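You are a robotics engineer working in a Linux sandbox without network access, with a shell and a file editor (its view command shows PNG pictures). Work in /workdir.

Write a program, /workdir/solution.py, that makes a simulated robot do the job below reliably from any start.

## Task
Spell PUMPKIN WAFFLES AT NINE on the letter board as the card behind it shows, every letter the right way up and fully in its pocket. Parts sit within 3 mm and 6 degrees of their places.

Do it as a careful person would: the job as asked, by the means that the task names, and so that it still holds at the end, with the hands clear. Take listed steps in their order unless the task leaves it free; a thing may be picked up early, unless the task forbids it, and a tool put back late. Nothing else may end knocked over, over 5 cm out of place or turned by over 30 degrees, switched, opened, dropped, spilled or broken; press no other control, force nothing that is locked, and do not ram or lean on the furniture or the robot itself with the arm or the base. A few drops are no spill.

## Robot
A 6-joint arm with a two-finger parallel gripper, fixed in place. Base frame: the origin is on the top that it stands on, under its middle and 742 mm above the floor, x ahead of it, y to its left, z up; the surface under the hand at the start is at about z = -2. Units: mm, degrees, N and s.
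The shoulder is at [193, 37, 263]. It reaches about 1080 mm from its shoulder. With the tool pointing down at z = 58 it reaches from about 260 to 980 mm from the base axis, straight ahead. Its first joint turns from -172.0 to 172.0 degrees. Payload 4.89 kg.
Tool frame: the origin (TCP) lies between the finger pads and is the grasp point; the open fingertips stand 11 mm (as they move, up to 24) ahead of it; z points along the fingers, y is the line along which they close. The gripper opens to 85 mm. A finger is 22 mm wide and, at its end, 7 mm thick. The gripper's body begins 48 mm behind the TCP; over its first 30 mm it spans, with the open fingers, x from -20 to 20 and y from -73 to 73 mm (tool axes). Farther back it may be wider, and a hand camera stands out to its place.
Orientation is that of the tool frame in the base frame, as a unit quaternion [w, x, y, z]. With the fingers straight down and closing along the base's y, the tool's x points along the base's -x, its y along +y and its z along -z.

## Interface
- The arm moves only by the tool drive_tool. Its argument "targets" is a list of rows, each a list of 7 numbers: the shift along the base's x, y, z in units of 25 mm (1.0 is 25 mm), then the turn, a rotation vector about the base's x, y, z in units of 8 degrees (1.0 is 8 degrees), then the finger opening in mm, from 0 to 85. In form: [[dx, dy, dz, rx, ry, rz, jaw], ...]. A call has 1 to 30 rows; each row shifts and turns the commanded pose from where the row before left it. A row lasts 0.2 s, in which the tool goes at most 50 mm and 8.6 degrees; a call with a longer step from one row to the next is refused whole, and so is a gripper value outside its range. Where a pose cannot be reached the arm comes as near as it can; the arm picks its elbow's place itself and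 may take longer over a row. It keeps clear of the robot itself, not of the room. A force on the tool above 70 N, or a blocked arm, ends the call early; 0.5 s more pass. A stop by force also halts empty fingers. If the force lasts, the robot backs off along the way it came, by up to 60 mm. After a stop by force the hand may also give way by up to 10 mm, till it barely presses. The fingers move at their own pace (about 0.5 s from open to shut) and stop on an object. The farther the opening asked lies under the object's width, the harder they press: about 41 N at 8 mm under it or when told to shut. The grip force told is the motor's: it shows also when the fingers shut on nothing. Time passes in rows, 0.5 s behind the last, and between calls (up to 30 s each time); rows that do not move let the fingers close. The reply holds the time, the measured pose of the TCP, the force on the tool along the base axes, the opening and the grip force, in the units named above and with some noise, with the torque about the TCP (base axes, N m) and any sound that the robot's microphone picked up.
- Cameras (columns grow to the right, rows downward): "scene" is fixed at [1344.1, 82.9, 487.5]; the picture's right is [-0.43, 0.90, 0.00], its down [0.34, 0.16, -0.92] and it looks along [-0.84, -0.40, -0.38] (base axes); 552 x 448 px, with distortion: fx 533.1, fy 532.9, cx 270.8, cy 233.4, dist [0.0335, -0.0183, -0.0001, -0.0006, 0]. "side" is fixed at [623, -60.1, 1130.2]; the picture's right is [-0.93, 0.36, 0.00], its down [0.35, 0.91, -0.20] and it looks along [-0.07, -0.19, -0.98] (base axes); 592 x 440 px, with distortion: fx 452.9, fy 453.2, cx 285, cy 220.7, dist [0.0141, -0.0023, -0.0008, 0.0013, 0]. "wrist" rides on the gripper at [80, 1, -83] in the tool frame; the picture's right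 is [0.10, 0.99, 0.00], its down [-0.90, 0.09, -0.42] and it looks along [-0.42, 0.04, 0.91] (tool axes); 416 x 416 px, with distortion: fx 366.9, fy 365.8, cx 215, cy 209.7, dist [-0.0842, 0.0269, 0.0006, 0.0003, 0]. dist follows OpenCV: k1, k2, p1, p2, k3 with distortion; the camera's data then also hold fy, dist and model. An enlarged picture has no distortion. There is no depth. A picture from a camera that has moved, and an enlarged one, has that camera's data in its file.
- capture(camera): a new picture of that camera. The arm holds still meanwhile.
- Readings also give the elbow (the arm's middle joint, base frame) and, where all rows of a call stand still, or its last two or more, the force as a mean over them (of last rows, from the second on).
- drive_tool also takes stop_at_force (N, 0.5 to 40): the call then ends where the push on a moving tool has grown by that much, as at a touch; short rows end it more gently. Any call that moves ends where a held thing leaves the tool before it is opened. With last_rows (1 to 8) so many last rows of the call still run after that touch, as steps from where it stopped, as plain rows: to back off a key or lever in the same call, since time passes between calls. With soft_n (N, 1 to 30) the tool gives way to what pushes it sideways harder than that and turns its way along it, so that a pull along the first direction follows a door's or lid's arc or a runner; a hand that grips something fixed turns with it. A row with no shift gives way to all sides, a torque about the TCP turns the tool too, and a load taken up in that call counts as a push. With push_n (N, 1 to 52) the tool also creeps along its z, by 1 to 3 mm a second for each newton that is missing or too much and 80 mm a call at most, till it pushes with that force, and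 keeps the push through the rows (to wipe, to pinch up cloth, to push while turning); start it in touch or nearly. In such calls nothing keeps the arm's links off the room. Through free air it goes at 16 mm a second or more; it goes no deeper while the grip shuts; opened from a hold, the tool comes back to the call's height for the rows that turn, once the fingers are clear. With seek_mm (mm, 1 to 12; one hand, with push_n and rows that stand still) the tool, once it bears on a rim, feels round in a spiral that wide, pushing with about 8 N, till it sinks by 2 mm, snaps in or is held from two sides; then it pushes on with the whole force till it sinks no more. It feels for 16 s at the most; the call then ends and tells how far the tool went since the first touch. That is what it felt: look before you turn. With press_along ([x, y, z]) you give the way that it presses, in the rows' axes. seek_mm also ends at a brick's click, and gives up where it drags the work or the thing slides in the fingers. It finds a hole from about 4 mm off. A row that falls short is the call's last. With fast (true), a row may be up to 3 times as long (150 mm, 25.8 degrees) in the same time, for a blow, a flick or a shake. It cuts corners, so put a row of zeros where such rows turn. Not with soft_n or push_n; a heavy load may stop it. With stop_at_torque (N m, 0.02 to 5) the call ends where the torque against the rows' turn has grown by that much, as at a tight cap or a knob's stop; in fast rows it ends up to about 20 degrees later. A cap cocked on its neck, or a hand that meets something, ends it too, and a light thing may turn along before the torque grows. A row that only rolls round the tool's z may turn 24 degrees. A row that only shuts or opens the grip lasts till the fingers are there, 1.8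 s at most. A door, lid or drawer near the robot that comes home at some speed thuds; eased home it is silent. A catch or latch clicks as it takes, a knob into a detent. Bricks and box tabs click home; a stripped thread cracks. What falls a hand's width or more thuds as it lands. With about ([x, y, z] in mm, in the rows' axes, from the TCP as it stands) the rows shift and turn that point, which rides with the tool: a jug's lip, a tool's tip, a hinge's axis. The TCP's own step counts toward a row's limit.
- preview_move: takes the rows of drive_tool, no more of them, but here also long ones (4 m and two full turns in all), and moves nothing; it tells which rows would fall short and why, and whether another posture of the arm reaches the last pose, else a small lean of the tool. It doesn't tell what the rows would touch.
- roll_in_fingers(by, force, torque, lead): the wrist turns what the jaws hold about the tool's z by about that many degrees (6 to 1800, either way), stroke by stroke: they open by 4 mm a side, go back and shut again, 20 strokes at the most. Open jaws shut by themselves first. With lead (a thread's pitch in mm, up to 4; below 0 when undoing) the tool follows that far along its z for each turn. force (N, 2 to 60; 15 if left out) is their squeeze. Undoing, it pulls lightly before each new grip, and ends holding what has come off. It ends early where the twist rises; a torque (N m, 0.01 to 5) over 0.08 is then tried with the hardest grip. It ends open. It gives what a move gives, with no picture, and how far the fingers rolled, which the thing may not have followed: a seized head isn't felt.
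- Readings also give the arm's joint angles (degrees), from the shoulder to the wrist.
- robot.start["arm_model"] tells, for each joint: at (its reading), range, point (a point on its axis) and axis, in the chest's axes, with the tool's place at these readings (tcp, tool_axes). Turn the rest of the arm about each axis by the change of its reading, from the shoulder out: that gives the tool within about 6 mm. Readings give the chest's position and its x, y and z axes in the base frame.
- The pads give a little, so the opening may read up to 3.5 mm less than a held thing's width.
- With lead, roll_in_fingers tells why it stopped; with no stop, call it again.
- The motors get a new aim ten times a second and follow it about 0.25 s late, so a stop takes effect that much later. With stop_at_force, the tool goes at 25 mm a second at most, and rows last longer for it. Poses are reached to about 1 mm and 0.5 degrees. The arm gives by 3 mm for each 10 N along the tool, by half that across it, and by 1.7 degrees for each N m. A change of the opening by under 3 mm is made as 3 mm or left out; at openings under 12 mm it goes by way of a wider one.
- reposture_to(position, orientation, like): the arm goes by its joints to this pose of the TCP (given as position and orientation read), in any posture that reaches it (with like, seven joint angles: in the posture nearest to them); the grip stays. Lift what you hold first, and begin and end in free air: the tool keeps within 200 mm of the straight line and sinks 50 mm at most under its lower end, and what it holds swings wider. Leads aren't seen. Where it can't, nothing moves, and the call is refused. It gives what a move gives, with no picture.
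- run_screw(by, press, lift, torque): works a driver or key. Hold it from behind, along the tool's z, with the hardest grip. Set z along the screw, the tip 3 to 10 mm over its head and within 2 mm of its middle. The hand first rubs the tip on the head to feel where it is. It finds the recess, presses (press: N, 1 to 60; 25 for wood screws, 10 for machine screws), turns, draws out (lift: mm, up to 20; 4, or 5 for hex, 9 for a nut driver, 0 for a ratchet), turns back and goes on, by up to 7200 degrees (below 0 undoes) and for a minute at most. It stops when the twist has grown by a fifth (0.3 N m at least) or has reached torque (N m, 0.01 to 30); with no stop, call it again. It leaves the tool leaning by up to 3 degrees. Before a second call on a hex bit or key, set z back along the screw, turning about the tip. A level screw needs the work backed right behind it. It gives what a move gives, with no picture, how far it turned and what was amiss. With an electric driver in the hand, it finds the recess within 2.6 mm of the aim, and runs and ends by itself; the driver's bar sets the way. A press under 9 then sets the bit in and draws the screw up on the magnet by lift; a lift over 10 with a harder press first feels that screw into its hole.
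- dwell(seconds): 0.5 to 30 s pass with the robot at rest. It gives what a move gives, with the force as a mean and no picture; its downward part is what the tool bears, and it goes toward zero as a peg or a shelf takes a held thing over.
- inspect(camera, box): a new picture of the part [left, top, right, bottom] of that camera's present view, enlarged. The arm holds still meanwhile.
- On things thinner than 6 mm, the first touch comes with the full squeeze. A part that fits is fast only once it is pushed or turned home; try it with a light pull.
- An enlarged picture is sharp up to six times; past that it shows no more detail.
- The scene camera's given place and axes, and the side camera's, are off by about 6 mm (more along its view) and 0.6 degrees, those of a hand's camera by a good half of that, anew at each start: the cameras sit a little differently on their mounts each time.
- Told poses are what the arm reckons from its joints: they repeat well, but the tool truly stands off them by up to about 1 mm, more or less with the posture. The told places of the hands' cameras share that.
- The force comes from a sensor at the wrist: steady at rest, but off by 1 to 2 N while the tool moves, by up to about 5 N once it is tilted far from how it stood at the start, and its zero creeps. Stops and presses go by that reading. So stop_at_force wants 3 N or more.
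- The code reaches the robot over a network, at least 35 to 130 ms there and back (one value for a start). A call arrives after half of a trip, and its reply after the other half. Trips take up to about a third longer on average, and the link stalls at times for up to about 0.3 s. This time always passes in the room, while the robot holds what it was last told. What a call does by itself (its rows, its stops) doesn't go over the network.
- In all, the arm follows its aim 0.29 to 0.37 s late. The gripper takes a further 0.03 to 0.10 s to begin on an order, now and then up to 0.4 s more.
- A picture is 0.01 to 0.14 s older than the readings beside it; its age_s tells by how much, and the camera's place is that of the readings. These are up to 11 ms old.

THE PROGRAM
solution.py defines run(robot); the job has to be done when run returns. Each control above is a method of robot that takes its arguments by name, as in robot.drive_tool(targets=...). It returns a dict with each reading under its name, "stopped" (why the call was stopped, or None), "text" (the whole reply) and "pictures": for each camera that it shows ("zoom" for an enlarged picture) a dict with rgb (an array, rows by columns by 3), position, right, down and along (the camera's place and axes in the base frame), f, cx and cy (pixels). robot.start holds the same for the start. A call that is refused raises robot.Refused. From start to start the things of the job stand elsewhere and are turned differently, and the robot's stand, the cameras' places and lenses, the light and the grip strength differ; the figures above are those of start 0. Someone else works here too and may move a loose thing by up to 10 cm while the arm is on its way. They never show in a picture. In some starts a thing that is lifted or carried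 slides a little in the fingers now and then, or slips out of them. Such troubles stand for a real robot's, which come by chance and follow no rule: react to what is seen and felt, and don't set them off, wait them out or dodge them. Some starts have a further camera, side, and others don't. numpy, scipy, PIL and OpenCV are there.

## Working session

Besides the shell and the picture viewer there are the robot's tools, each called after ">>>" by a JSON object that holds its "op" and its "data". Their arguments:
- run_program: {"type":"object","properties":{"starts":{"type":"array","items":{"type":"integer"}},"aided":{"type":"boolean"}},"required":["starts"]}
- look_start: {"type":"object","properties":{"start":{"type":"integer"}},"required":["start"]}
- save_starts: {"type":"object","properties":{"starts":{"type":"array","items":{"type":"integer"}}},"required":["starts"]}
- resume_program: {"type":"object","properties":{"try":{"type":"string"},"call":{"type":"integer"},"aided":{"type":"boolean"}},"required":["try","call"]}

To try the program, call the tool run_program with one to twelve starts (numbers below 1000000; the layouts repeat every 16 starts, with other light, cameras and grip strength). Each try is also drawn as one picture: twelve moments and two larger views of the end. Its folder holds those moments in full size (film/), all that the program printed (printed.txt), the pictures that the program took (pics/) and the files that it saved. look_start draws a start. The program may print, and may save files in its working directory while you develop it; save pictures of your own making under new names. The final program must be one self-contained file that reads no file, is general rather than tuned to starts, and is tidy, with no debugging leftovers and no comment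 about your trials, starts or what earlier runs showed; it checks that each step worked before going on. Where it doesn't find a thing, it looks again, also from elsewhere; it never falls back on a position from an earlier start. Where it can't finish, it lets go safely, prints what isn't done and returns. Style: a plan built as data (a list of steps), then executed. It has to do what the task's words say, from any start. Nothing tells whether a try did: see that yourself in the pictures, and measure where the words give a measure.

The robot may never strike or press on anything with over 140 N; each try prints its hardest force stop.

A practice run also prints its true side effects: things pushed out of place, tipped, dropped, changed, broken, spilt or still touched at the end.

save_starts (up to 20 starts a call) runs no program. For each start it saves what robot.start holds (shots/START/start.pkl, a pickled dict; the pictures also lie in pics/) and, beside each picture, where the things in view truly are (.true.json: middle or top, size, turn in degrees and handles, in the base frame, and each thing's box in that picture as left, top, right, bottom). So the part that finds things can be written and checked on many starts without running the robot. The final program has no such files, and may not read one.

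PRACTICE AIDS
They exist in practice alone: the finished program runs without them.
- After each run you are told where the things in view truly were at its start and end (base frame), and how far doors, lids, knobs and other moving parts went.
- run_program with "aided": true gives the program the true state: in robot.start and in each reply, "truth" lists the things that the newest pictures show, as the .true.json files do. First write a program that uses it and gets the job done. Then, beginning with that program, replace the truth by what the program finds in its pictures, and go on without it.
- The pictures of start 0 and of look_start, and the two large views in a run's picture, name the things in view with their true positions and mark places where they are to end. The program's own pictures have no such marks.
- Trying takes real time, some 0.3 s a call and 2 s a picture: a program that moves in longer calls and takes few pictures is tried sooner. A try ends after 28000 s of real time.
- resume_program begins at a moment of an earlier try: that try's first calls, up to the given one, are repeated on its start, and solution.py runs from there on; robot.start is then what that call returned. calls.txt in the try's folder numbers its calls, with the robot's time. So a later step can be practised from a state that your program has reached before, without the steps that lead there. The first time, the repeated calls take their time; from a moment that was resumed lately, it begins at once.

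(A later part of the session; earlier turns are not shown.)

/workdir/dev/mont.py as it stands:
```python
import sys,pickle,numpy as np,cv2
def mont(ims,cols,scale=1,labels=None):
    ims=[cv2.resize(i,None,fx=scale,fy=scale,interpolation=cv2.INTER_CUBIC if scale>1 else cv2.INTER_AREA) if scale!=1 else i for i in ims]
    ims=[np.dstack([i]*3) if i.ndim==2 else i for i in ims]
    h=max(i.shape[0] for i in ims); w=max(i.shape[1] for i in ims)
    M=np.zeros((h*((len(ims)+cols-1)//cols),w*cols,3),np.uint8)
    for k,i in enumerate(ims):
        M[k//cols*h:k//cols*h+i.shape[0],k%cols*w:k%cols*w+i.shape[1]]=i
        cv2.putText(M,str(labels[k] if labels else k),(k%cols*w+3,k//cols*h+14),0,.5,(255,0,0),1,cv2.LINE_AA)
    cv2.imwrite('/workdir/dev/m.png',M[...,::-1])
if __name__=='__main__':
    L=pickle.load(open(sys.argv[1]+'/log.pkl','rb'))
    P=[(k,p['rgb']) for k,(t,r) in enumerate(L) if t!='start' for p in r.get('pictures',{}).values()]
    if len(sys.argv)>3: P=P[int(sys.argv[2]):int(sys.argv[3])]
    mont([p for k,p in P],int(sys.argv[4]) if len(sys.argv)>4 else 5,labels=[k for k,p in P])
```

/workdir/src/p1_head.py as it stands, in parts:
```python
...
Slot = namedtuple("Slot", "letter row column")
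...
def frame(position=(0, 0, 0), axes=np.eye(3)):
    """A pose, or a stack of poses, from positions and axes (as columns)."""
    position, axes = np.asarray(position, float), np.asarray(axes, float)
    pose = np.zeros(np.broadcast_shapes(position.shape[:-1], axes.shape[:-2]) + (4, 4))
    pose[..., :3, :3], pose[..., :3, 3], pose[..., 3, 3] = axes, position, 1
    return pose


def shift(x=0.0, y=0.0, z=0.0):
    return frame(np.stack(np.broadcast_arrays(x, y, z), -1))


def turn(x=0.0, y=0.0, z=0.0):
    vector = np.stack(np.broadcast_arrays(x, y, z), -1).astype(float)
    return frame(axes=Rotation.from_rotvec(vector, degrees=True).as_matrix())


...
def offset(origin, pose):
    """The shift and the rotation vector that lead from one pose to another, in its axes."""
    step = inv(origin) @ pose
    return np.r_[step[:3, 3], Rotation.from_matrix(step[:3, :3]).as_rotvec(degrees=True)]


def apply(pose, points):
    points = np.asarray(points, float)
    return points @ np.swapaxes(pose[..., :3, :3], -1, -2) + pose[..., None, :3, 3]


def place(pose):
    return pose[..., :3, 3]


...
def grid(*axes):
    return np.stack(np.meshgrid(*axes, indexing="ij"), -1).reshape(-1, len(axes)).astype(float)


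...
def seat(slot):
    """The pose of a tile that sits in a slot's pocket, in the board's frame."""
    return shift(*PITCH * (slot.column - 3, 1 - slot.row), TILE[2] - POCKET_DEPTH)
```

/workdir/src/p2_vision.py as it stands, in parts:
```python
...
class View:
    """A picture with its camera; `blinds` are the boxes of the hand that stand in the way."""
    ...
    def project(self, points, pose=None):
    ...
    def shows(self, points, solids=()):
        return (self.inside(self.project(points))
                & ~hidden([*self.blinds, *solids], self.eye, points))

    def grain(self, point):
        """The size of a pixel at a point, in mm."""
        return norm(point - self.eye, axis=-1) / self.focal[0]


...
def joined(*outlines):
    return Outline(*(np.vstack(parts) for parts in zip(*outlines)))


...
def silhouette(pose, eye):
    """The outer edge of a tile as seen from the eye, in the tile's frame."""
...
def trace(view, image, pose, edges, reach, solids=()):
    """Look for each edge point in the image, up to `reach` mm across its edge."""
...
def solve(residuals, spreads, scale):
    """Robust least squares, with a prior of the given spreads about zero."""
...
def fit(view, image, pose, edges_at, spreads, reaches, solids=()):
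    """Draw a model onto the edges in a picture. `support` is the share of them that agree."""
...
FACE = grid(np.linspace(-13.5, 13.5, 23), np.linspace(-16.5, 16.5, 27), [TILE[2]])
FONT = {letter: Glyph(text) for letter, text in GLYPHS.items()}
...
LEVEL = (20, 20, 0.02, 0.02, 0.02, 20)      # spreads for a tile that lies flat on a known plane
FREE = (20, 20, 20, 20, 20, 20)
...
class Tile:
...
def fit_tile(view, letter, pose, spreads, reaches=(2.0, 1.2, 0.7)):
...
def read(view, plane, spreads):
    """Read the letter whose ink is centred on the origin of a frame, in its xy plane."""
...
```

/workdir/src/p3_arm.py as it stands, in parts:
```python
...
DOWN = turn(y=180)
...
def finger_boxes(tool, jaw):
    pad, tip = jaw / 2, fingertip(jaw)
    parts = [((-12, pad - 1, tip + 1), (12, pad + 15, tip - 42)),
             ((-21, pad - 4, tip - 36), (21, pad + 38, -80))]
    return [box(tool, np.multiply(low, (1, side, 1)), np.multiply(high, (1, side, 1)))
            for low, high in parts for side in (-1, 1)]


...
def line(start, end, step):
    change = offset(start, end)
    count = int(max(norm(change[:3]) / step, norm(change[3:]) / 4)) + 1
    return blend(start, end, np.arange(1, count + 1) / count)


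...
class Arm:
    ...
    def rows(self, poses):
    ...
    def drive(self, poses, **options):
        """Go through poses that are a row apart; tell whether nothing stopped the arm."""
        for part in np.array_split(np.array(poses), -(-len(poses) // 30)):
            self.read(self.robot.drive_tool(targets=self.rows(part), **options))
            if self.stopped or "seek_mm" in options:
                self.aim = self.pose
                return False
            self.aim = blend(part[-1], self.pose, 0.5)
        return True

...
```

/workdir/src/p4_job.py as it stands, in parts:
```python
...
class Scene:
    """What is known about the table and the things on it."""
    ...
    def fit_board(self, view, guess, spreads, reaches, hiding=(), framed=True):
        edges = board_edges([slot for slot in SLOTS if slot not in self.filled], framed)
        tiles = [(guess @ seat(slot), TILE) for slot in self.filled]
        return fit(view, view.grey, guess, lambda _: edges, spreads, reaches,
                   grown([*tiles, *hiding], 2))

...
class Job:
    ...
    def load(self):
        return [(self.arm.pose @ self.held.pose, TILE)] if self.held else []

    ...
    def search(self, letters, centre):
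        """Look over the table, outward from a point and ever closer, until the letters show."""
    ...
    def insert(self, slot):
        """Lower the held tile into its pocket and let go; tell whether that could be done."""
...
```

```bash
cd /workdir; head -95 runs/009_start0/trace.txt | cut -c1-170; grep -n "STEP put I in row 1" runs/009_start0/trace.txt
```

```text
[1] == STEP find the board cpu 0
[2] locate [ 489.89 -381.86   50.5 ] 171.1 score 0.93
[4] locate [ 502.   -368.93   50.5 ] 169.9 score 0.79
[4] spot_board support 1.00 err 0.16
[4] locate [ 497.8  -400.12   50.5 ] -9.2 score 0.76
[4] spot_board support 0.26 err 0.40
[4] == STEP find the card cpu 2
[6] locate [ 402.82 -659.68   91.  ] 178.4 score 0.77
[6] == STEP find the wall cpu 5
[10] locate_wall card at [-92.    4.5] score 0.154
[10] == STEP calibrate the hand camera cpu 7
[12] locate [ 496.87 -376.63   50.5 ] 172.0 score 0.86
[12] spot_board support 1.00 err 0.16
[14] locate [ 503.88 -380.48   50.5 ] 170.0 score 0.85
[14] spot_board support 0.98 err 0.16
[16] locate [ 502.85 -373.96   50.5 ] 170.6 score 0.92
[16] spot_board support 1.00 err 0.17
[18] locate [ 509.35 -383.69   50.5 ] 174.2 score 0.77
[18] spot_board support 0.16 err 0.56
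[20] locate [ 503.91 -369.85   50.5 ] 169.8 score 0.74
[20] spot_board support 0.99 err 0.18
[22] locate [ 499.42 -373.93   50.5 ] 172.8 score 0.83
[22] spot_board support 0.97 err 0.24
[24] locate [ 495.93 -372.59   50.5 ] 171.8 score 0.88
[24] spot_board support 1.00 err 0.17
[26] locate [ 500.89 -378.06   50.5 ] 169.1 score 0.81
[26] spot_board support 0.95 err 0.22
[26] calibrate n 7 level -2.63 tilt [11.94  0.14 -0.01] mount [-3.3  -2.75 -7.11 -0.2   0.13  0.23] err 0.17
[26] == STEP find the tiles cpu 10
[28] note KMN
[30] note EFKMNNOPTW
[32] note EFKMNNOPTW
[34] note EFIKLMNNNOPTUW
[36] note AAEEFFIIKLMNNNOPTUW
[38] note AAEEFFIIKLMNNNOPPRTUW
[40] note AAEEFFIIKLMNNNOPPRTUW
[42] note AAEEFFIIKLMNNNOPPRTUW
[44] note AAEEFFIIKLMNNNOPPRSTUW
[44] == STEP put P in row 1, pocket 1 cpu 13
[44] best_grasp P at [ 265.14 -177.45    6.37] 111 cost 11.0 jaw 48.0 tilt 10
[44] best_grasp P at [ 810.59 -226.35    6.37] 83 cost 0.3 jaw 56.0 tilt 0
[46] note AAEEFFIIKLMNNNOPPRSTUW
[46] best_grasp P at [ 265.14 -177.45    6.37] 111 cost 11.2 jaw 48.0 tilt 10
[46] best_grasp P at [ 810.33 -226.39    6.37] 83 cost 0.1 jaw 56.0 tilt 0
[50] take None
[53] measure_held True slid [ 0.09 -0.51  1.63  0.01  0.08 -0.01] at [ 0.52 -0.13 21.  ]
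[53] track support 0.98 n 189 moved [-0.04 -0.68  0.   -0.07]
[55]    lowered {'stop_at_force': 5} [ 0.74  0.01 10.02]
[56]    reply: stopped in row 8: the force on the tool changed by as much as was asked; the commanded pose now lies on the row's line, as far along as the tool got {} F [
[56]    lowered {'stop_at_force': 5} [-0.64 -0.2   1.68]
[58] insert True
[59] is_seated True P 1.00 [-0.12  0.01  1.41 -0.47 -1.07  0.14]
[59] == STEP put U in row 1, pocket 2 cpu 14
[59] best_grasp U at [ 349.18 -513.82    6.37] -58 cost 2.2 jaw 56.0 tilt 0
[61] note AAEEFFIIKLMNNNOPRSTUW
[61] best_grasp U at [ 348.37 -513.81    6.37] -58 cost 2.1 jaw 56.0 tilt 0
[65] take None
[68] measure_held False slid [ 0.  0.  0.  0. -0. -0.] at [-8.23 -0.14 22.24]
[68] insert False
[70] measure_held False slid [ 0.  0.  0.  0. -0. -0.] at [-8.23 -0.14 22.24]
[70] note AAEEFFIIKLMNNNOPRSTW
[72]    reply: stopped in row 11: the force on the tool changed by as much as was asked; the commanded pose now lies on the row's line, as far along as the tool got {} F 
[74] set_down None
[74] best_grasp U at [ 641.35 -174.23    6.37] -140 cost 0.1 jaw 56.0 tilt 0
[76] note AAEEFFIIKLMNNNOPRSTUW
[76] best_grasp U at [ 641.64 -174.57    6.37] -140 cost 0.1 jaw 56.0 tilt 0
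[80] take None
[82] measure_held True slid [ 1.46  0.41  1.56 -0.09 -0.18 -0.11] at [ 1.39  0.26 20.37]
[82] track support 0.99 n 325 moved [0.02 0.27 0.   0.07]
[84]    lowered {'stop_at_force': 5} [-0.71 -0.37  9.33]
[85]    reply: stopped in row 4: the force on the tool changed by as much as was asked; the commanded pose now lies on the row's line, as far along as the tool got {} F [
[85]    lowered {'stop_at_force': 5} [0.55 0.1  8.11]
[88] measure_held True slid [ 0.11  0.13 -0.5  -0.07 -0.01 -0.09] at [ 1.5   0.13 20.87]
[88] track support 0.99 n 321 moved [ 0.19 -0.07 -0.    0.03]
[90]    lowered {'stop_at_force': 5} [0.24 0.51 9.89]
[91]    reply: stopped in row 4: the force on the tool changed by as much as was asked; the commanded pose now lies on the row's line, as far along as the tool got {} F [
[91]    lowered {'stop_at_force': 5} [0.27 0.22 7.53]
[92]    reply: stopped in row 3: it sank and bears again, or is held from two sides; the commanded pose is now the measured one {} F [-0.2, -0.9, 1.2] w 39.9 t 163.3
[92]    lowered {'push_n': 8, 'seek_mm': 4} [1.02 0.83 1.16]
[94] insert True
[95] is_seated True U 1.00 [ 0.4   0.55  1.56 -0.33  0.24  0.83]
[95] == STEP put M in row 1, pocket 3 cpu 15
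[95] best_grasp M at [355.56 -77.05   6.37] -111 cost 0.3 jaw 56.0 tilt 0
[97] note AAEEFFIIKLMNNNOPRSTW
[97] best_grasp M at [355.08 -77.32   6.37] -111 cost 0.1 jaw 56.0 tilt 0
[101] take None
[103] measure_held True slid [ 1.66  0.58  1.77 -0.04 -0.15 -0.03] at [ 1.28 -0.04 20.37]
[103] track support 0.98 n 337 moved [ 0.08  0.3   0.   -0.01]
[105]    lowered {'stop_at_force': 5} [ 0.24  0.22 10.33]
[106]    reply: stopped in row 3: the force on the tool changed by as much as was asked; the commanded pose now lies on the row's line, as far along as the tool got {} F 
[106]    lowered {'stop_at_force': 5} [-0.02  0.2   8.5 ]
[109] measure_held True slid [ 0.23  0.1  -0.35 -0.05  0.18 -0.09] at [ 1.51 -0.13 20.72]
[109] track support 0.99 n 335 moved [-0.05  0.09  0.   -0.  ]
[111]    lowered {'stop_at_force': 5} [-0.18 -0.42 10.03]
[112]    reply: stopped in row 4: the force on the tool changed by as much as was asked; the commanded pose now lies on the row's line, as far along as the tool got {} F 
176:[224] == STEP put I in row 1, pocket 6 cpu 27
```

View /workdir/runs/009_start0/film.png

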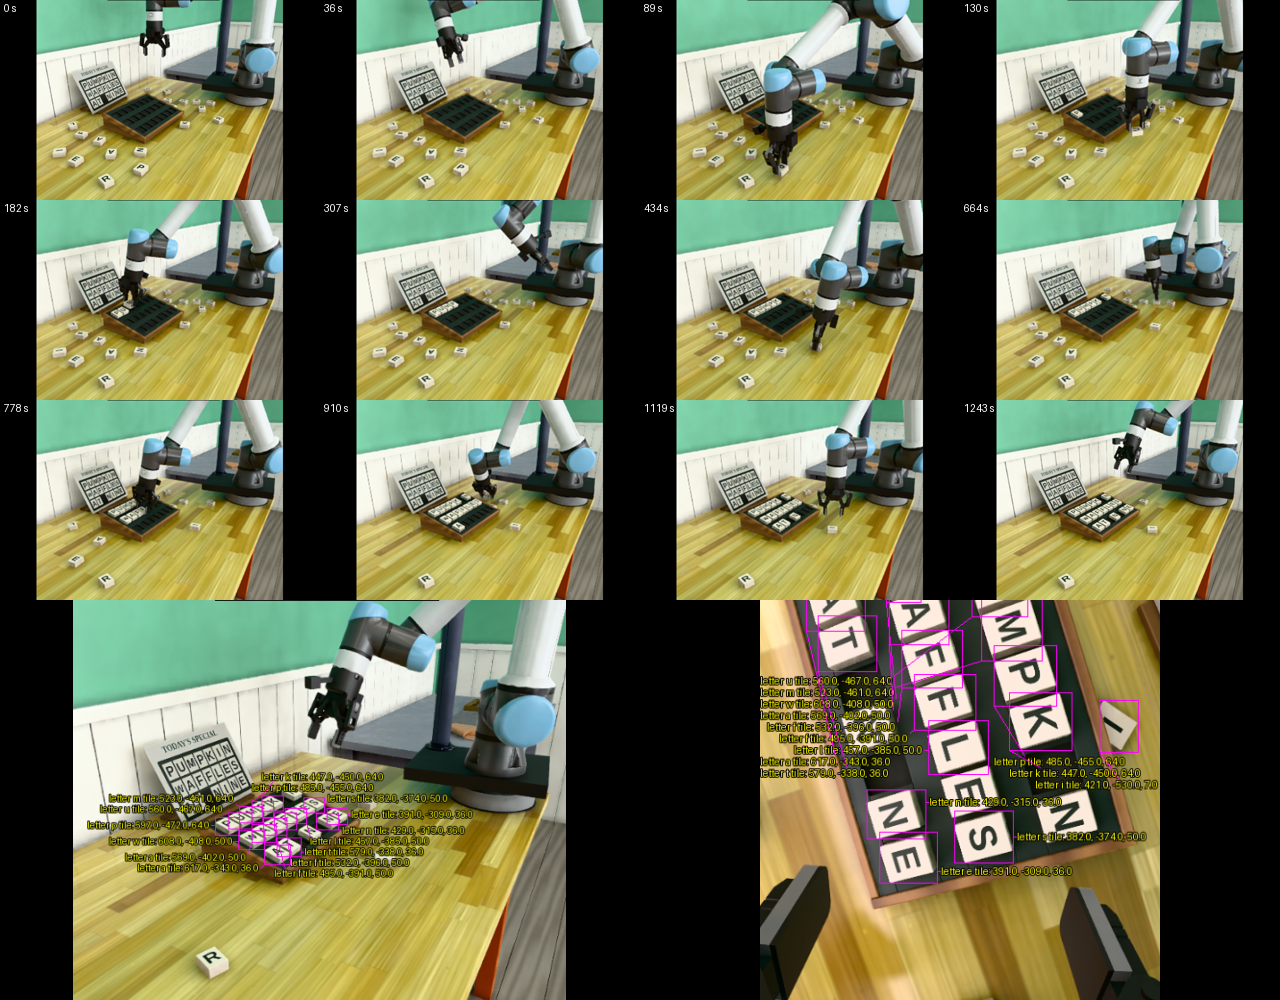

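```bash
cd /workdir; cat > dev/rl.py <<'EOF'
import sys,pickle,time,json,re; sys.path.insert(0,'/workdir/dev')
exec(''.join(open(f'/workdir/src/{p}.py').read()+'\n' for p in ('p1_head','p2_vision','p3_arm','p4_job')))
from mont import mont
np.set_printoptions(suppress=True,precision=2,linewidth=200)
class Log:
    def __init__(s,run):
        import glob
        s.dir=glob.glob(f'/workdir/runs/{int(run):03d}_*')[0]
        d=pickle.load(open(s.dir+'/log.pkl','rb')); s.log,s.states,s.start=d['log'],d['states'],d['start']
        s.mount=s.states[-1][3]; s.trace=open(s.dir+'/trace.txt').read().splitlines()
    def tool(s,n):
        for name,r,kw in s.log[:n][::-1]+[(0,s.start,0)]:
            if 'orientation' in r: return frame(r['position'],Rotation.from_quat(np.roll(r['orientation'],-1)).as_matrix()),r['grip_width']
    def view(s,n):
        "the view taken by call number n (1-based, as in the trace)"
        t,w=s.tool(n); P=s.log[n-1][1]['pictures']
        return View(list(P.values())[0],s.mount,finger_boxes(t,w))
    def scene(s,n):
        st=[x for x in s.states if x[0]<=n][-1][2]; sc=Scene(); vars(sc).update(st)
        sc.loose=[Tile(**t) for t in st['loose']]; sc.filled={Slot(*x) for x in st['filled']}; return sc
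    def pics(s,a,b): return [n for n in range(a,b+1) if n<=len(s.log) and s.log[n-1][1].get('pictures')]
def big(v,S=3): return cv2.resize(v.rgb.astype(np.uint8),None,fx=S,fy=S,interpolation=cv2.INTER_CUBIC)
def dots(im,px,S=3,c=(255,0,0),r=1):
    for p in px: cv2.circle(im,tuple(((p+.5)*S*16-8).round().astype(int)),r*16,c,-1,cv2.LINE_AA,4)
def boxes(im,v,solids,S=3,c=(0,255,255)):
    for pose,half in solids:
        C=grid((-1,1),(-1,1),(-1,1)); P=((v.project(apply(pose,C*half))+.5)*S).clip(-9000,9000).round().astype(int)
        for i in range(8):
            for j in range(i):
                if np.abs(C[i]-C[j]).sum()==2: cv2.line(im,tuple(P[i]),tuple(P[j]),c,1,cv2.LINE_AA)
if __name__=='__main__':
    L=Log(sys.argv[1]); ns=L.pics(int(sys.argv[2]),int(sys.argv[3])); mont([list(L.log[n-1][1]['pictures'].values())[0]['rgb'] for n in ns],int(sys.argv[4]) if len(sys.argv)>4 else 5,float(sys.argv[5]) if len(sys.argv)>5 else 1,labels=ns)
EOF
cat > dev/t6.py <<'EOF'
from rl import *
L=Log(9); ims=[]
print('\n'.join(l[:150] for l in L.trace[176:186]))
def show(n,letter,pos,yaws=(0,180)):
    v=L.view(n); tool,w=L.tool(n); best=None
    for y in yaws:
        p=tool@shift(*pos)@DOWN@turn(z=y)
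        r=fit(v,v.blue,p,lambda at:joined(FONT[letter].edges,silhouette(at,v.eye)),(5,5,5,.1,3,.1),(2,1.2,.7,.7))
        if best is None or r.support>best.support: best=r
    r=best; im=big(v,5); e=joined(FONT[letter].edges,silhouette(r.pose,v.eye))
    dots(im,v.project(apply(r.pose,e.points)),5); dots(im,r.traces.pixels,5,(0,255,0)); boxes(im,v,v.blinds,5)
    print(n,letter,r.support,r.error,place(inv(tool)@r.pose),v.shows(apply(r.pose,FACE)).mean())
    c=(v.project(place(r.pose))*5).astype(int); ims.append(im[c[1]-330:c[1]+270,c[0]-420:c[0]+420])
show(53,'P',(0,0,22)); show(68,'U',(-8,0,22)); show(103,'M',(0,0,22))
n=[int(l[1:l.index(']')]) for l in L.trace[176:] if 'measure_held' in l][0]; show(n,'I',(0,0,22))
mont(ims,2)
EOF
cd dev; python3 t6.py
```

```text
[224] best_grasp I at [ 421.59 -529.61    6.37] -57 cost 4.7 jaw 56.0 tilt 0
[224] best_grasp I at [ 847.88 -531.47    6.37] 37 cost 11.2 jaw 48.0 tilt 10
[226] note AAEEFFIILNNNORSTW
[226] best_grasp I at [ 847.88 -531.47    6.37] 37 cost 11.6 jaw 48.0 tilt 10
[229] note AAEEFFILNNNORSTW
[229] best_grasp I at [ 847.25 -530.83    6.37] 38 cost 10.9 jaw 48.0 tilt 10
[233] take None
[233] insert False
[235] measure_held False slid [-0.  0.  0.  0. -0.  0.] at [-1.41 -0.65 19.78]
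[235] note AAEEFFLNNNORSTW
53 P 1.0 0.173690497410125 [ 0.53 -0.09 20.99] 1.0
68 U 0.9572649572649573 0.17162248266882338 [-6.57 -0.19 20.34] 1.0
103 M 0.936046511627907 0.1921415989601315 [ 1.31 -0.06 20.33] 1.0
235 I 0.20652173913043478 0.3335680583613996 [ 4.04  0.12 18.56] 0.8840579710144928
```

View /workdir/dev/m.png

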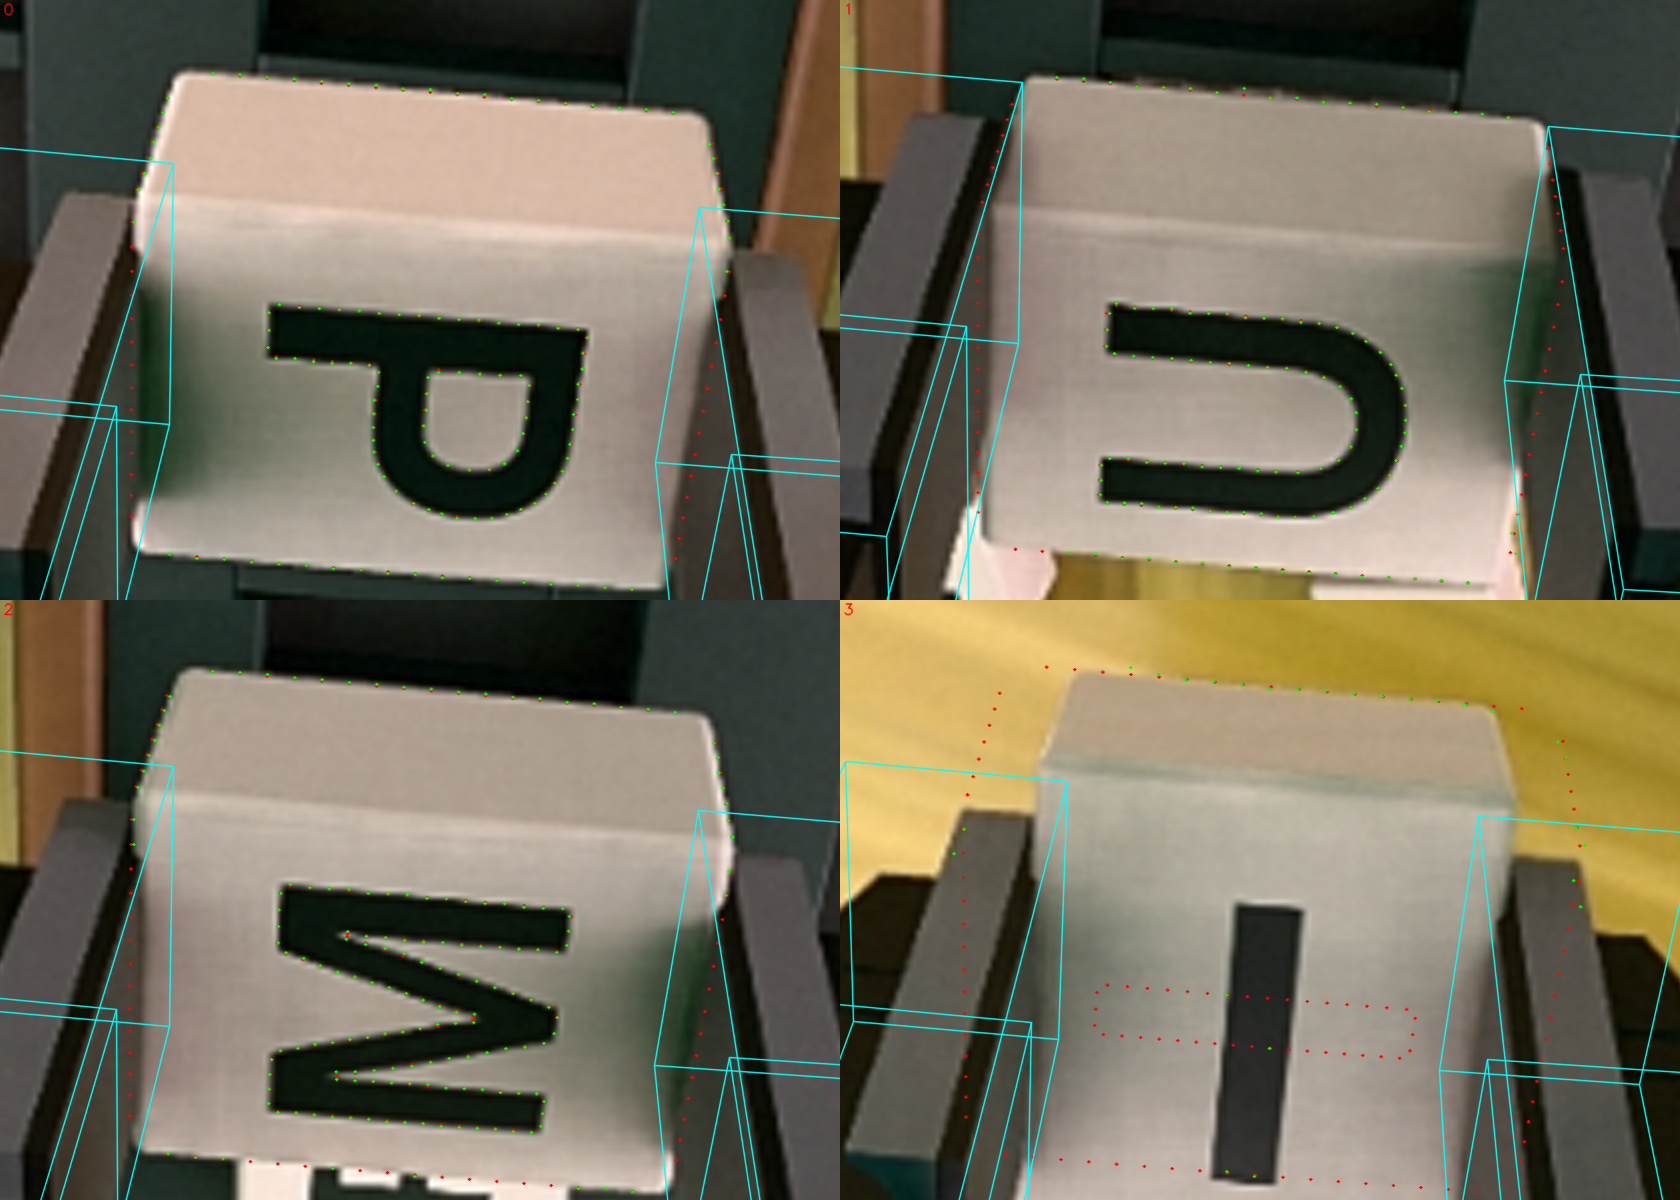

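```bash
cd /workdir; cat > dev/t7.py <<'EOF'
from rl import *
L=Log(9)
def parts(v,letter,pose):
    out=[]
    for e in (FONT[letter].edges,silhouette(pose,v.eye)):
        t=trace(v,v.blue,pose,e,1.2)
        def res(d):
            P=t.points*[1+d[3]/100,1+d[3]/100,1]
            return ((v.project(apply(pose@shift(d[0],d[1])@turn(z=d[2]),P))-t.pixels)*t.normals).sum(1)+d[4]
        d=solve(res,(5,5,5,5 if len(out)==0 else .001,5),.3); out.append(d)
    return out
R=[]
for l in L.trace:
    m=re.match(r'\[(\d+)\] is_seated (\w+) (\w)',l)
    if m:
        n=int(m[1]); v=L.view(n); sc=L.scene(n)
        name=[s for s in L.states if s[0]<n][-1][1]; r,c=map(int,re.findall(r'\d+',name)); slot=Slot(m[3],r-1,c-1); sc.filled.add(slot)
        b=sc.fit_board(v,sc.board,FREE,(2,1,1),framed=False)
        p=fit_tile(v,m[3],sc.board@seat(slot),LEVEL).pose
        g,s=parts(v,m[3],p); print(n,m[3],'board',offset(sc.board,b.pose),'glyph',g,'sil',s[[0,1,2,4]])
print()
for k,l in enumerate(L.trace):
    m=re.match(r'\[(\d+)\] best_grasp (\w) at \[(.*?)\] (\S+)',l)
    if m and 'take None' in L.trace[k+1] and 'tilt 0' in l:
        v=L.view(int(m[1])); x=np.array(m[3].split(),float); p=shift(*x)@turn(z=float(m[4]))
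        if not v.shows(x[None])[0]: continue
        p=fit_tile(v,m[2],p,LEVEL).pose
        g,s=parts(v,m[2],p); print(m[1],m[2],'glyph',g,'sil',s[[0,1,2,4]], 'grain %.2f'%v.grain(x))
EOF
cd dev; python3 t7.py; grep lowered ../runs/009_start0/trace.txt | awk '{$1="";$2="";print}' | sed "s/{'stop_at_force': 5}//" | paste - - - - - | head -30
```

```text
59 P board [-0.1   0.33  0.2  -0.06 -0.05  0.02] glyph [-0.05 -0.01 -0.07  1.25  0.  ] sil [ 0.15 -0.07  0.05 -0.26]
95 U board [-0.03  0.17  0.38 -0.28 -0.25  0.  ] glyph [0.02 0.07 0.01 0.71 0.01] sil [-0.01 -0.    0.29 -0.38]
116 M board [-0.14  0.19  0.25 -0.17 -0.2   0.03] glyph [ 0.03  0.08 -0.03  1.16  0.02] sil [-0.13 -0.06 -0.09 -0.25]
149 P board [ 0.46 -0.45 -2.29 -0.08  0.03 -0.59] glyph [ 0.76 -0.06  0.03 -0.67  0.07] sil [ 0.12  0.34 -0.08  0.24]
202 K board [-0.67 -2.6  -1.52 -0.97  1.63 -0.24] glyph [-0.26  0.28 -0.8   0.1  -0.45] sil [0.05 0.1  0.06 0.07]
383 N board [-0.23  0.56  0.85 -0.39  0.22 -0.05] glyph [-0.03  0.03 -0.03  1.18 -0.02] sil [ 0.18  0.05  0.26 -0.16]
416 W board [ 0.13  0.2  -0.4  -0.68 -0.22  0.06] glyph [ 0.03  0.05  0.07  1.13 -0.01] sil [-0.2  -0.   -0.04 -0.15]
430 A board [ 0.07 -0.06 -0.37 -0.12 -0.03  0.04] glyph [-0.07  0.05  0.01  1.09 -0.  ] sil [ 0.35 -0.03  0.21  0.03]
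444 F board [ 0.06  0.17 -0.09 -0.15  0.01  0.01] glyph [-0.05  0.02 -0.41  0.86 -0.01] sil [ 0.15 -0.09 -0.21 -0.16]
458 F board [-0.23  0.16 -1.49 -1.37 -0.42  0.11] glyph [ 0.14 -0.01 -0.22  0.99 -0.01] sil [-0.09 -0.07  0.01 -0.2 ]
472 L board [-0.24 -0.19 -1.07 -0.19 -0.6   0.26] glyph [-0.06  0.09 -0.28  0.95 -0.05] sil [ 0.25 -0.02 -0.02 -0.2 ]
486 E board [ 0.19  0.19  0.13 -0.17 -0.2  -0.  ] glyph [ 0.18  0.01  0.    1.52 -0.01] sil [-0.07 -0.1   0.24 -0.13]
506 S board [ 0.58  0.37  0.04 -0.53 -0.22  0.12] glyph [ 0.09  0.01 -0.41  1.14 -0.04] sil [-0.21 -0.1  -0.25 -0.05]
527 A board [-0.05  0.3   0.13 -0.53 -0.86  0.08] glyph [ 0.06  0.05 -0.03  1.14  0.01] sil [-0.19 -0.08  0.03 -0.11]
553 T board [ 0.23 -0.06 -0.24 -0.05 -0.01 -0.01] glyph [-0.07  0.02  0.15  0.48 -0.02] sil [ 0.16 -0.08 -0.22 -0.09]
567 N board [ 0.19  0.05 -0.94 -0.9   0.12 -0.01] glyph [-0.03  0.05  0.08  1.12 -0.04] sil [ 0.23 -0.01 -0.03 -0.09]
728 N board [ 0.3  -0.09 -0.89 -1.07 -0.22  0.  ] glyph [ 0.01  0.05  0.22  1.33 -0.03] sil [-0.08 -0.02  0.41 -0.32]
755 E board [-0.16 -0.14  3.11  0.45  1.95  0.22] glyph [-0.11  0.02 -0.05  1.33 -0.03] sil [ 0.21 -0.07  0.02 -0.14]

46 P glyph [ 0.04 -0.02 -0.17  0.96  0.04] sil [ 0.06 -0.02  0.08 -0.35] grain 0.53
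61 U glyph [-0.01  0.01 -0.03  1.07 -0.03] sil [ 0.01  0.01 -0.04 -0.34] grain 0.54
76 U glyph [-0.    0.2   0.44  1.35 -0.03] sil [ 0.01  0.    0.22 -0.37] grain 0.53
97 M glyph [-0.02  0.13  0.06  1.1   0.05] sil [ 0.   -0.02  0.05 -0.38] grain 0.53
130 P glyph [-0.04  0.02  0.11  0.9   0.03] sil [ 0.11 -0.08  0.06 -0.24] grain 0.53
185 K glyph [ 0.05  0.09 -0.35  1.11  0.02] sil [ 0.06 -0.05 -0.27 -0.27] grain 0.53
241 I glyph [ 0.02 -0.09  0.    0.72 -0.03] sil [-0.06  0.   -0.17 -0.31] grain 0.52
255 I glyph [ 0.05  0.14  0.05  0.68 -0.05] sil [-0.1  -0.   -0.03 -0.21] grain 0.53
269 I glyph [ 0.04  0.1   0.21  1.08 -0.06] sil [-0.13 -0.01 -0.09 -0.23] grain 0.53
283 I glyph [ 0.05  0.16 -0.15  0.54 -0.05] sil [-0.1  -0.02  0.04 -0.24] grain 0.53
297 I glyph [ 0.06  0.15  0.16  0.61 -0.06] sil [-0.12  0.   -0.09 -0.18] grain 0.53
311 I glyph [ 0.05  0.08  0.    1.04 -0.06] sil [-0.11 -0.    0.03 -0.25] grain 0.53
325 I glyph [ 0.06  0.09  0.16  0.93 -0.05] sil [-0.17 -0.01 -0.07 -0.27] grain 0.52
339 I glyph [ 0.05  0.17 -0.03  0.84 -0.04] sil [-0.13  0.02  0.09 -0.26] grain 0.53
353 I glyph [ 0.05  0.07  0.12  0.61 -0.05] sil [-0.12 -0.02 -0.1  -0.2 ] grain 0.53
397 W glyph [-0.02 -0.08 -0.15  1.09  0.01] sil [ 0.06  0.04 -0.17 -0.3 ] grain 0.53
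418 A glyph [ 0.03 -0.05 -0.06  1.79  0.01] sil [-0.03  0.   -0.15 -0.26] grain 0.52
432 F glyph [ 0.04  0.02 -0.07  0.63 -0.01] sil [-0.08 -0.05 -0.2  -0.31] grain 0.52
446 F glyph [-0.   -0.04 -0.37  0.63  0.02] sil [ 0.06 -0.01 -0.05 -0.29] grain 0.53
460 L glyph [ 0.06  0.    0.04  1.19 -0.02] sil [ 0.07  0.09  0.25 -0.35] grain 0.53
474 E glyph [-0.05  0.01 -0.12  1.18 -0.02] sil [ 0.12 -0.03  0.12 -0.25] grain 0.53
488 S glyph [-0.03  0.02 -0.55  0.95 -0.02] sil [ 0.01  0.01 -0.56 -0.41] grain 0.53
508 A glyph [-0.01 -0.02 -0.02  1.04  0.04] sil [-0.   -0.05 -0.33 -0.33] grain 0.53
541 T glyph [ 0.02 -0.08 -0.12  1.08  0.  ] sil [-0.1  -0.03 -0.11 -0.43] grain 0.53
555 N glyph [ 0.    0.03  0.11  0.96 -0.01] sil [-0.03  0.04  0.09 -0.37] grain 0.53
569 I glyph [ 0.04  0.15  0.32  0.75 -0.06] sil [-0.09 -0.01 -0.17 -0.21] grain 0.53
583 I glyph [ 0.03  0.16  0.24  1.   -0.07] sil [-0.1   0.01 -0.18 -0.26] grain 0.53
597 I glyph [ 0.02  0.17  0.23  0.92 -0.05] sil [-0.09 -0.01 -0.14 -0.33] grain 0.53
611 I glyph [ 0.04  0.19  0.29  0.79 -0.04] sil [-0.13 -0.   -0.15 -0.29] grain 0.53
625 I glyph [ 0.05  0.07  0.27  1.04 -0.05] sil [-0.15 -0.02 -0.08 -0.26] grain 0.53
639 I glyph [ 0.05  0.18  0.29  0.66 -0.05] sil [-0.12 -0.01 -0.15 -0.25] grain 0.52
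653 I glyph [ 0.04  0.2   0.27  0.7  -0.06] sil [-0.1  -0.01  0.01 -0.22] grain 0.53
667 I glyph [ 0.04  0.17  0.31  0.77 -0.06] sil [-0.12 -0.03 -0.16 -0.21] grain 0.52
681 I glyph [ 0.05  0.15  0.31  1.08 -0.07] sil [-0.11 -0.02 -0.14 -0.2 ] grain 0.52
695 I glyph [ 0.05  0.18  0.21  0.58 -0.05] sil [-0.12 -0.   -0.05 -0.21] grain 0.53
709 N glyph [-0.01 -0.03  0.05  1.24 -0.01] sil [ 0.11  0.01 -0.05 -0.27] grain 0.54
730 E glyph [-0.05 -0.05 -0.01  1.38 -0.01] sil [ 0.06  0.01 -0.08 -0.32] grain 0.52
742 E glyph [ 0.08 -0.02 -0.06  1.16  0.01] sil [ 0.15  0.01  0.07 -0.33] grain 0.53
   [ 0.74 0.01 10.02]	   [-0.64 -0.2 1.68]	   [-0.71 -0.37 9.33]	   [0.55 0.1 8.11]	   [0.24 0.51 9.89]
   [0.27 0.22 7.53]	  {'push_n': 8, 'seek_mm': 4} [1.02 0.83 1.16]	   [ 0.24 0.22 10.33]	   [-0.02 0.2 8.5 ]	   [-0.18 -0.42 10.03]
   [0.42 0.46 8.31]	  {'push_n': 8, 'seek_mm': 4} [0.92 0.56 1.95]	   [-0.13 0.05 9.38]	   [ 0. -0.29 8.64]	   [ 0.27 0.15 10. ]
   [0.5 0.34 7.81]	  {'push_n': 8, 'seek_mm': 4} [ 2.72 10.73 -0.11]	   [ 0.27 -0.02 9.77]	   [0.55 0.43 8.01]	  {'push_n': 8, 'seek_mm': 4} [-0.53 10.71 -0.38]
   [-0.01 -0.09 10.32]	   [-0.15 -0.15 1.84]	   [ 0.09 0.51 10.46]	   [ 0.68 -0.09 7.42]	   [0.01 0.52 9.8 ]
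   [0.45 0.1 7.54]	  {'push_n': 8, 'seek_mm': 4} [0.86 0.53 1.63]	   [ 0.59 0.2 10.38]	   [-0.7 -0.39 1.58]	   [-0.05 0.38 9.26]
   [-0.4 0.2 1.32]	   [-0.33 0.35 9.64]	   [ 0.59 -0. 1.44]	   [-0.26 0.25 9.75]	   [0.04 0.57 1.3 ]
   [-0.39 0.18 9.78]	   [0.68 0.44 1.34]	   [-0.43 0.14 10.16]	   [0.83 0.35 7.54]	   [-0.4 0.32 9.87]
   [ 0.62 -0.1 1.79]	   [ 0.24 -0.01 9.86]	   [-0.64 0.18 8.05]	   [0.2 0.14 9.94]	   [ 0.44 -0.26 7.47]
  {'push_n': 8, 'seek_mm': 4} [0.67 0.46 1.6 ]	   [ 0.42 -0.2 10.05]	   [-0.07 0.66 1.59]	   [ 0.02 -0.13 9.92]	   [-0.62 0.13 1.69]
   [-0.44 0.3 9.8 ]	   [-0.46 0.25 8.9 ]	   [-0.28 0.24 10.39]	   [ 0.35 -0.05 8.28]	  {'push_n': 8, 'seek_mm': 4} [1.2 0.31 2.01]
   [ 0.27 0.23 10.66]	   [-0.63 -0.14 1.67]			
```

```bash
cd /workdir/dev; cat > t8.py <<'EOF'
from rl import *
L=Log(9); C=L.tool(0)[0]; rows=[]
print(Counter(re.sub(r'\d+','N',str(r.get('stopped'))) for n,r,k in L.log))
for i,(name,r,kw) in enumerate(L.log):
    if name!='drive_tool': continue
    P=[C]
    for t in kw['targets']: P.append(frame(place(P[-1])+np.array(t[:3])*25,(turn(*np.array(t[3:6])*8)@P[-1])[:3,:3]))
    M=L.tool(i+1)[0]; st=r['stopped']
    if st and 'line' in st:
        k=int(re.search(r'row (\d+)',st)[1]); d=place(P[k])-place(P[k-1]); s=(place(M)-place(P[k-1]))@d/(d@d); C=frame(place(P[k-1])+s*d,P[k][:3,:3])
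    elif st: C=M
    else: C=P[-1]
    e=place(M)-place(C); rows.append((i+1,e,offset(C,M)[3:],len(kw['targets']),kw.get('stop_at_force',0),bool(st),place(P[-1])-place(P[-2]),r['force']))
for x in rows[210:262]: print(*x)
E=np.array([x[1] for x in rows]); print(E.mean(0),E.std(0),[np.corrcoef(E[1:,k],E[:-1,k])[0,1].round(2) for k in range(3)])
EOF
python3 t8.py
```

```text
Counter({'None': 705, "stopped in row N: the force on the tool changed by as much as was asked; the commanded pose now lies on the row's line, as far along as the tool got": 50, 'stopped in row N: it sank and bears again, or is held from two sides; the commanded pose is now the measured one': 5})
304 [-12.47 -21.62   0.1 ] [ 0.14 -0.22 -0.73] 9 0 False [-1.2 18.3 -4.1] [0.2, -1.2, 0.1]
306 [-11.67 -21.82  -0.1 ] [-0.07 -0.18 -0.99] 5 0 False [ -0.1  -0.1 -10.5] [-0.3, -1.1, 0.2]
307 [-12.17 -22.3   -0.74] [-0.13 -0.1  -1.09] 10 4 True [-0.1  0.  -3. ] [-0.2, -0.9, 0.4]
308 [-12.17 -22.3   -0.74] [-0.13 -0.1  -1.09] 2 0 False [0. 0. 0.] [-0.1, -0.8, 0.5]
309 [-12.57 -21.7   -0.24] [-0.17  0.   -1.09] 5 0 False [ 0.   0.1 14. ] [-0.3, -0.7, -0.1]
310 [-12.37 -22.4   -0.74] [ 0.09 -0.31 -1.08] 3 0 False [0.5 0.2 0.1] [-0.5, -0.6, 0.4]
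312 [-11.97 -22.5   -0.24] [ 0.21 -0.46 -0.88] 4 0 False [  0.   0. -14.] [-0.2, -0.4, 0.7]
313 [-12.17 -21.9   -0.74] [ 0.3  -0.15 -0.78] 5 7 False [ 0.   0.1 -4.5] [-0.2, -0.8, 0.9]
314 [-12.07 -22.    -0.24] [ 0.19 -0.19 -0.78] 2 0 False [0. 0. 0.] [-0.3, -0.8, 0.7]
315 [-11.97 -21.5   -0.34] [ 0.37 -0.08 -0.68] 6 0 False [ 0.   0.  10.5] [0.2, -0.7, -0.4]
316 [-12.27 -22.3   -0.44] [-0.07 -0.18 -0.65] 9 0 False [ -7.8 -18.    4. ] [-0.4, -1.5, 0.6]
318 [-12.07 -21.8   -0.44] [-0.05 -0.18 -0.63] 9 0 False [-1.3 18.4 -4. ] [-0.4, -0.9, 0.2]
320 [-12.07 -21.8   -0.74] [-0.07 -0.21 -0.52] 5 0 False [  0.    0.1 -10.5] [-0.1, -0.4, 0.4]
321 [-11.77 -21.9    0.  ] [-0.08 -0.12 -0.93] 10 4 True [ 0.  0. -3.] [-0.3, -0.7, 0.5]
322 [-11.77 -21.8    0.3 ] [-0.08 -0.12 -0.93] 2 0 False [0. 0. 0.] [-0.1, -1.0, 0.9]
323 [-12.57 -21.9    0.4 ] [-0.08 -0.12 -0.93] 6 0 False [ 0.   0.  10.5] [0.1, -0.6, 0.1]
324 [-12.37 -22.4   -0.7 ] [ 0.03 -0.42 -1.03] 3 0 False [ 0.1 -0.2 -0.1] [-0.7, -0.5, 0.3]
326 [-12.17 -21.9   -0.2 ] [ 0.08 -0.64 -0.93] 4 0 False [  0.   0. -14.] [-0.6, -0.5, 0.7]
327 [-12.07 -21.7    0.2 ] [ 0.09 -0.39 -0.93] 5 7 False [ 0.   0.  -4.4] [-0.4, -0.8, 0.7]
328 [-12.07 -21.7    0.4 ] [ 0.05 -0.28 -1.04] 2 0 False [0. 0. 0.] [-0.1, -0.7, 1.4]
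329 [-12.17 -21.8   -0.1 ] [ 0.1  -0.24 -0.93] 6 0 False [ 0.   0.  10.5] [0.1, -0.5, 0.1]
330 [-12.77 -22.    -0.2 ] [-0.18 -0.32 -0.56] 9 0 False [ -7.8 -18.    4. ] [-0.3, -1.0, 0.2]
332 [-11.87 -21.9   -0.1 ] [ 0.07 -0.51 -0.59] 9 0 False [-1.2 18.4 -4.1] [-0.1, -1.2, 0.3]
334 [-12.37 -21.6   -0.5 ] [ 0.19 -0.27 -0.86] 5 0 False [ -0.1   0.  -10.5] [-0.1, -0.8, 0.6]
335 [-12.17 -21.88   0.73] [-0.13 -0.47 -0.96] 10 4 True [ 0.  0. -3.] [-0.3, -0.9, 1.7]
336 [-12.17 -21.78   0.63] [-0.13 -0.47 -0.96] 2 0 False [0. 0. 0.] [-0.5, -0.6, 0.8]
337 [-12.27 -21.48   0.53] [-0.13 -0.47 -0.96] 6 0 False [ 0.1  0.1 10.5] [-0.3, -0.7, 0.6]
338 [-12.17 -21.28   1.23] [ 0.12 -0.47 -0.69] 3 0 False [-0.1 -0.1 -0.3] [-0.2, -0.8, 0.5]
340 [-12.27 -21.68   0.63] [ 0.27 -0.49 -0.69] 5 0 False [  0.    0.  -10.5] [-0.1, -0.7, 0.6]
341 [-12.27 -22.18   1.03] [-0.06 -0.55 -0.59] 5 7 False [ 0.   0.  -4.4] [-0.1, -0.6, 0.9]
342 [-12.27 -22.18   1.13] [-0.06 -0.55 -0.59] 2 0 False [0. 0. 0.] [0.1, -0.8, 1.1]
343 [-11.97 -21.18   0.93] [ 0.19 -0.55 -1.06] 6 0 False [ 0.   0.  10.5] [0.0, -0.9, -0.2]
344 [-12.17 -22.28   0.83] [-0.08 -0.57 -0.81] 9 0 False [ -7.9 -18.    4. ] [-0.3, -0.9, 0.3]
346 [-12.17 -21.48   0.73] [-0.   -0.49 -0.89] 9 0 False [-1.2 18.4 -4.1] [-0.6, -0.6, 0.7]
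348 [-12.67 -21.98   0.43] [ 0.08 -0.21 -0.68] 5 0 False [ -0.1  -0.1 -10.5] [-0.4, -0.6, 0.2]
349 [-12.27 -22.18   0.  ] [ 0.1  -0.07 -0.58] 10 4 True [ 0.1  0.  -3. ] [-0.5, -0.7, 1.4]
350 [-12.27 -22.18   0.  ] [ 0.1  -0.07 -0.58] 2 0 False [0. 0. 0.] [-0.7, -0.7, 0.5]
351 [-11.77 -21.78  -0.2 ] [-0.01 -0.47 -0.58] 5 0 False [ 0.1  0.1 14. ] [-0.1, -0.7, 0.2]
352 [-11.97 -22.38   0.1 ] [-0.23 -0.38 -0.85] 3 0 False [ 0.1  0.2 -0.1] [-0.1, -0.5, -0.4]
354 [-12.47 -22.08   0.3 ] [ 0.09 -0.24 -0.74] 5 0 False [  0.    0.  -10.5] [-0.5, -0.5, 0.7]
355 [-12.57 -21.78  -0.2 ] [ 0.17 -0.17 -0.74] 5 7 False [ 0.1 -0.1 -4.5] [0.2, -0.5, 0.8]
356 [-12.57 -21.78  -0.1 ] [ 0.17 -0.17 -0.74] 2 0 False [0. 0. 0.] [0.2, -0.5, 1.4]
357 [-12.57 -21.68  -0.4 ] [-0.16 -0.31 -0.64] 6 0 False [ 0.   0.  10.5] [-0.5, -0.9, 0.4]
358 [-12.17 -21.88  -0.4 ] [ 0.08 -0.68 -0.53] 9 0 False [ -7.8 -17.8   4. ] [-0.5, -0.7, 0.6]
360 [-12.17 -20.98  -0.1 ] [ 0.14 -0.51 -0.51] 9 0 False [-1.3 19.  -4.2] [-0.2, -0.8, 0.1]
362 [-12.07 -21.88  -0.5 ] [ 0.24 -0.51 -0.86] 5 0 False [  0.    0.  -10.5] [0.0, -0.6, 0.7]
363 [-11.67 -22.08   0.  ] [-0.11 -0.28 -1.06] 10 4 True [ 0.  0. -3.] [-0.6, -0.4, 4.0]
364 [-11.77 -21.98   0.  ] [-0.12 -0.39 -1.06] 2 0 False [0. 0. 0.] [-0.1, -1.0, 0.6]
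365 [-11.87 -21.88   0.4 ] [-0.11 -0.28 -1.06] 5 0 False [ 0.  0. 14.] [-0.7, -0.4, 0.1]
366 [-12.07 -22.18  -0.2 ] [ 0.02 -0.54 -0.97] 9 0 False [19.7 -6.6  0. ] [-0.5, -0.9, 0.5]
368 [-12.57 -21.88   0.2 ] [ 0.03 -0.52 -1.07] 5 0 False [  0.    0.  -10.5] [-0.7, -0.7, 0.6]
369 [-12.17 -21.58   0.4 ] [ 0.05 -0.62 -1.07] 5 7 False [ 0.   0.  -4.4] [-0.5, -0.5, 0.5]
[-3.89 -6.73 -0.61] [5.41 9.7  2.55] [np.float64(0.99), np.float64(0.99), np.float64(0.94)]
```

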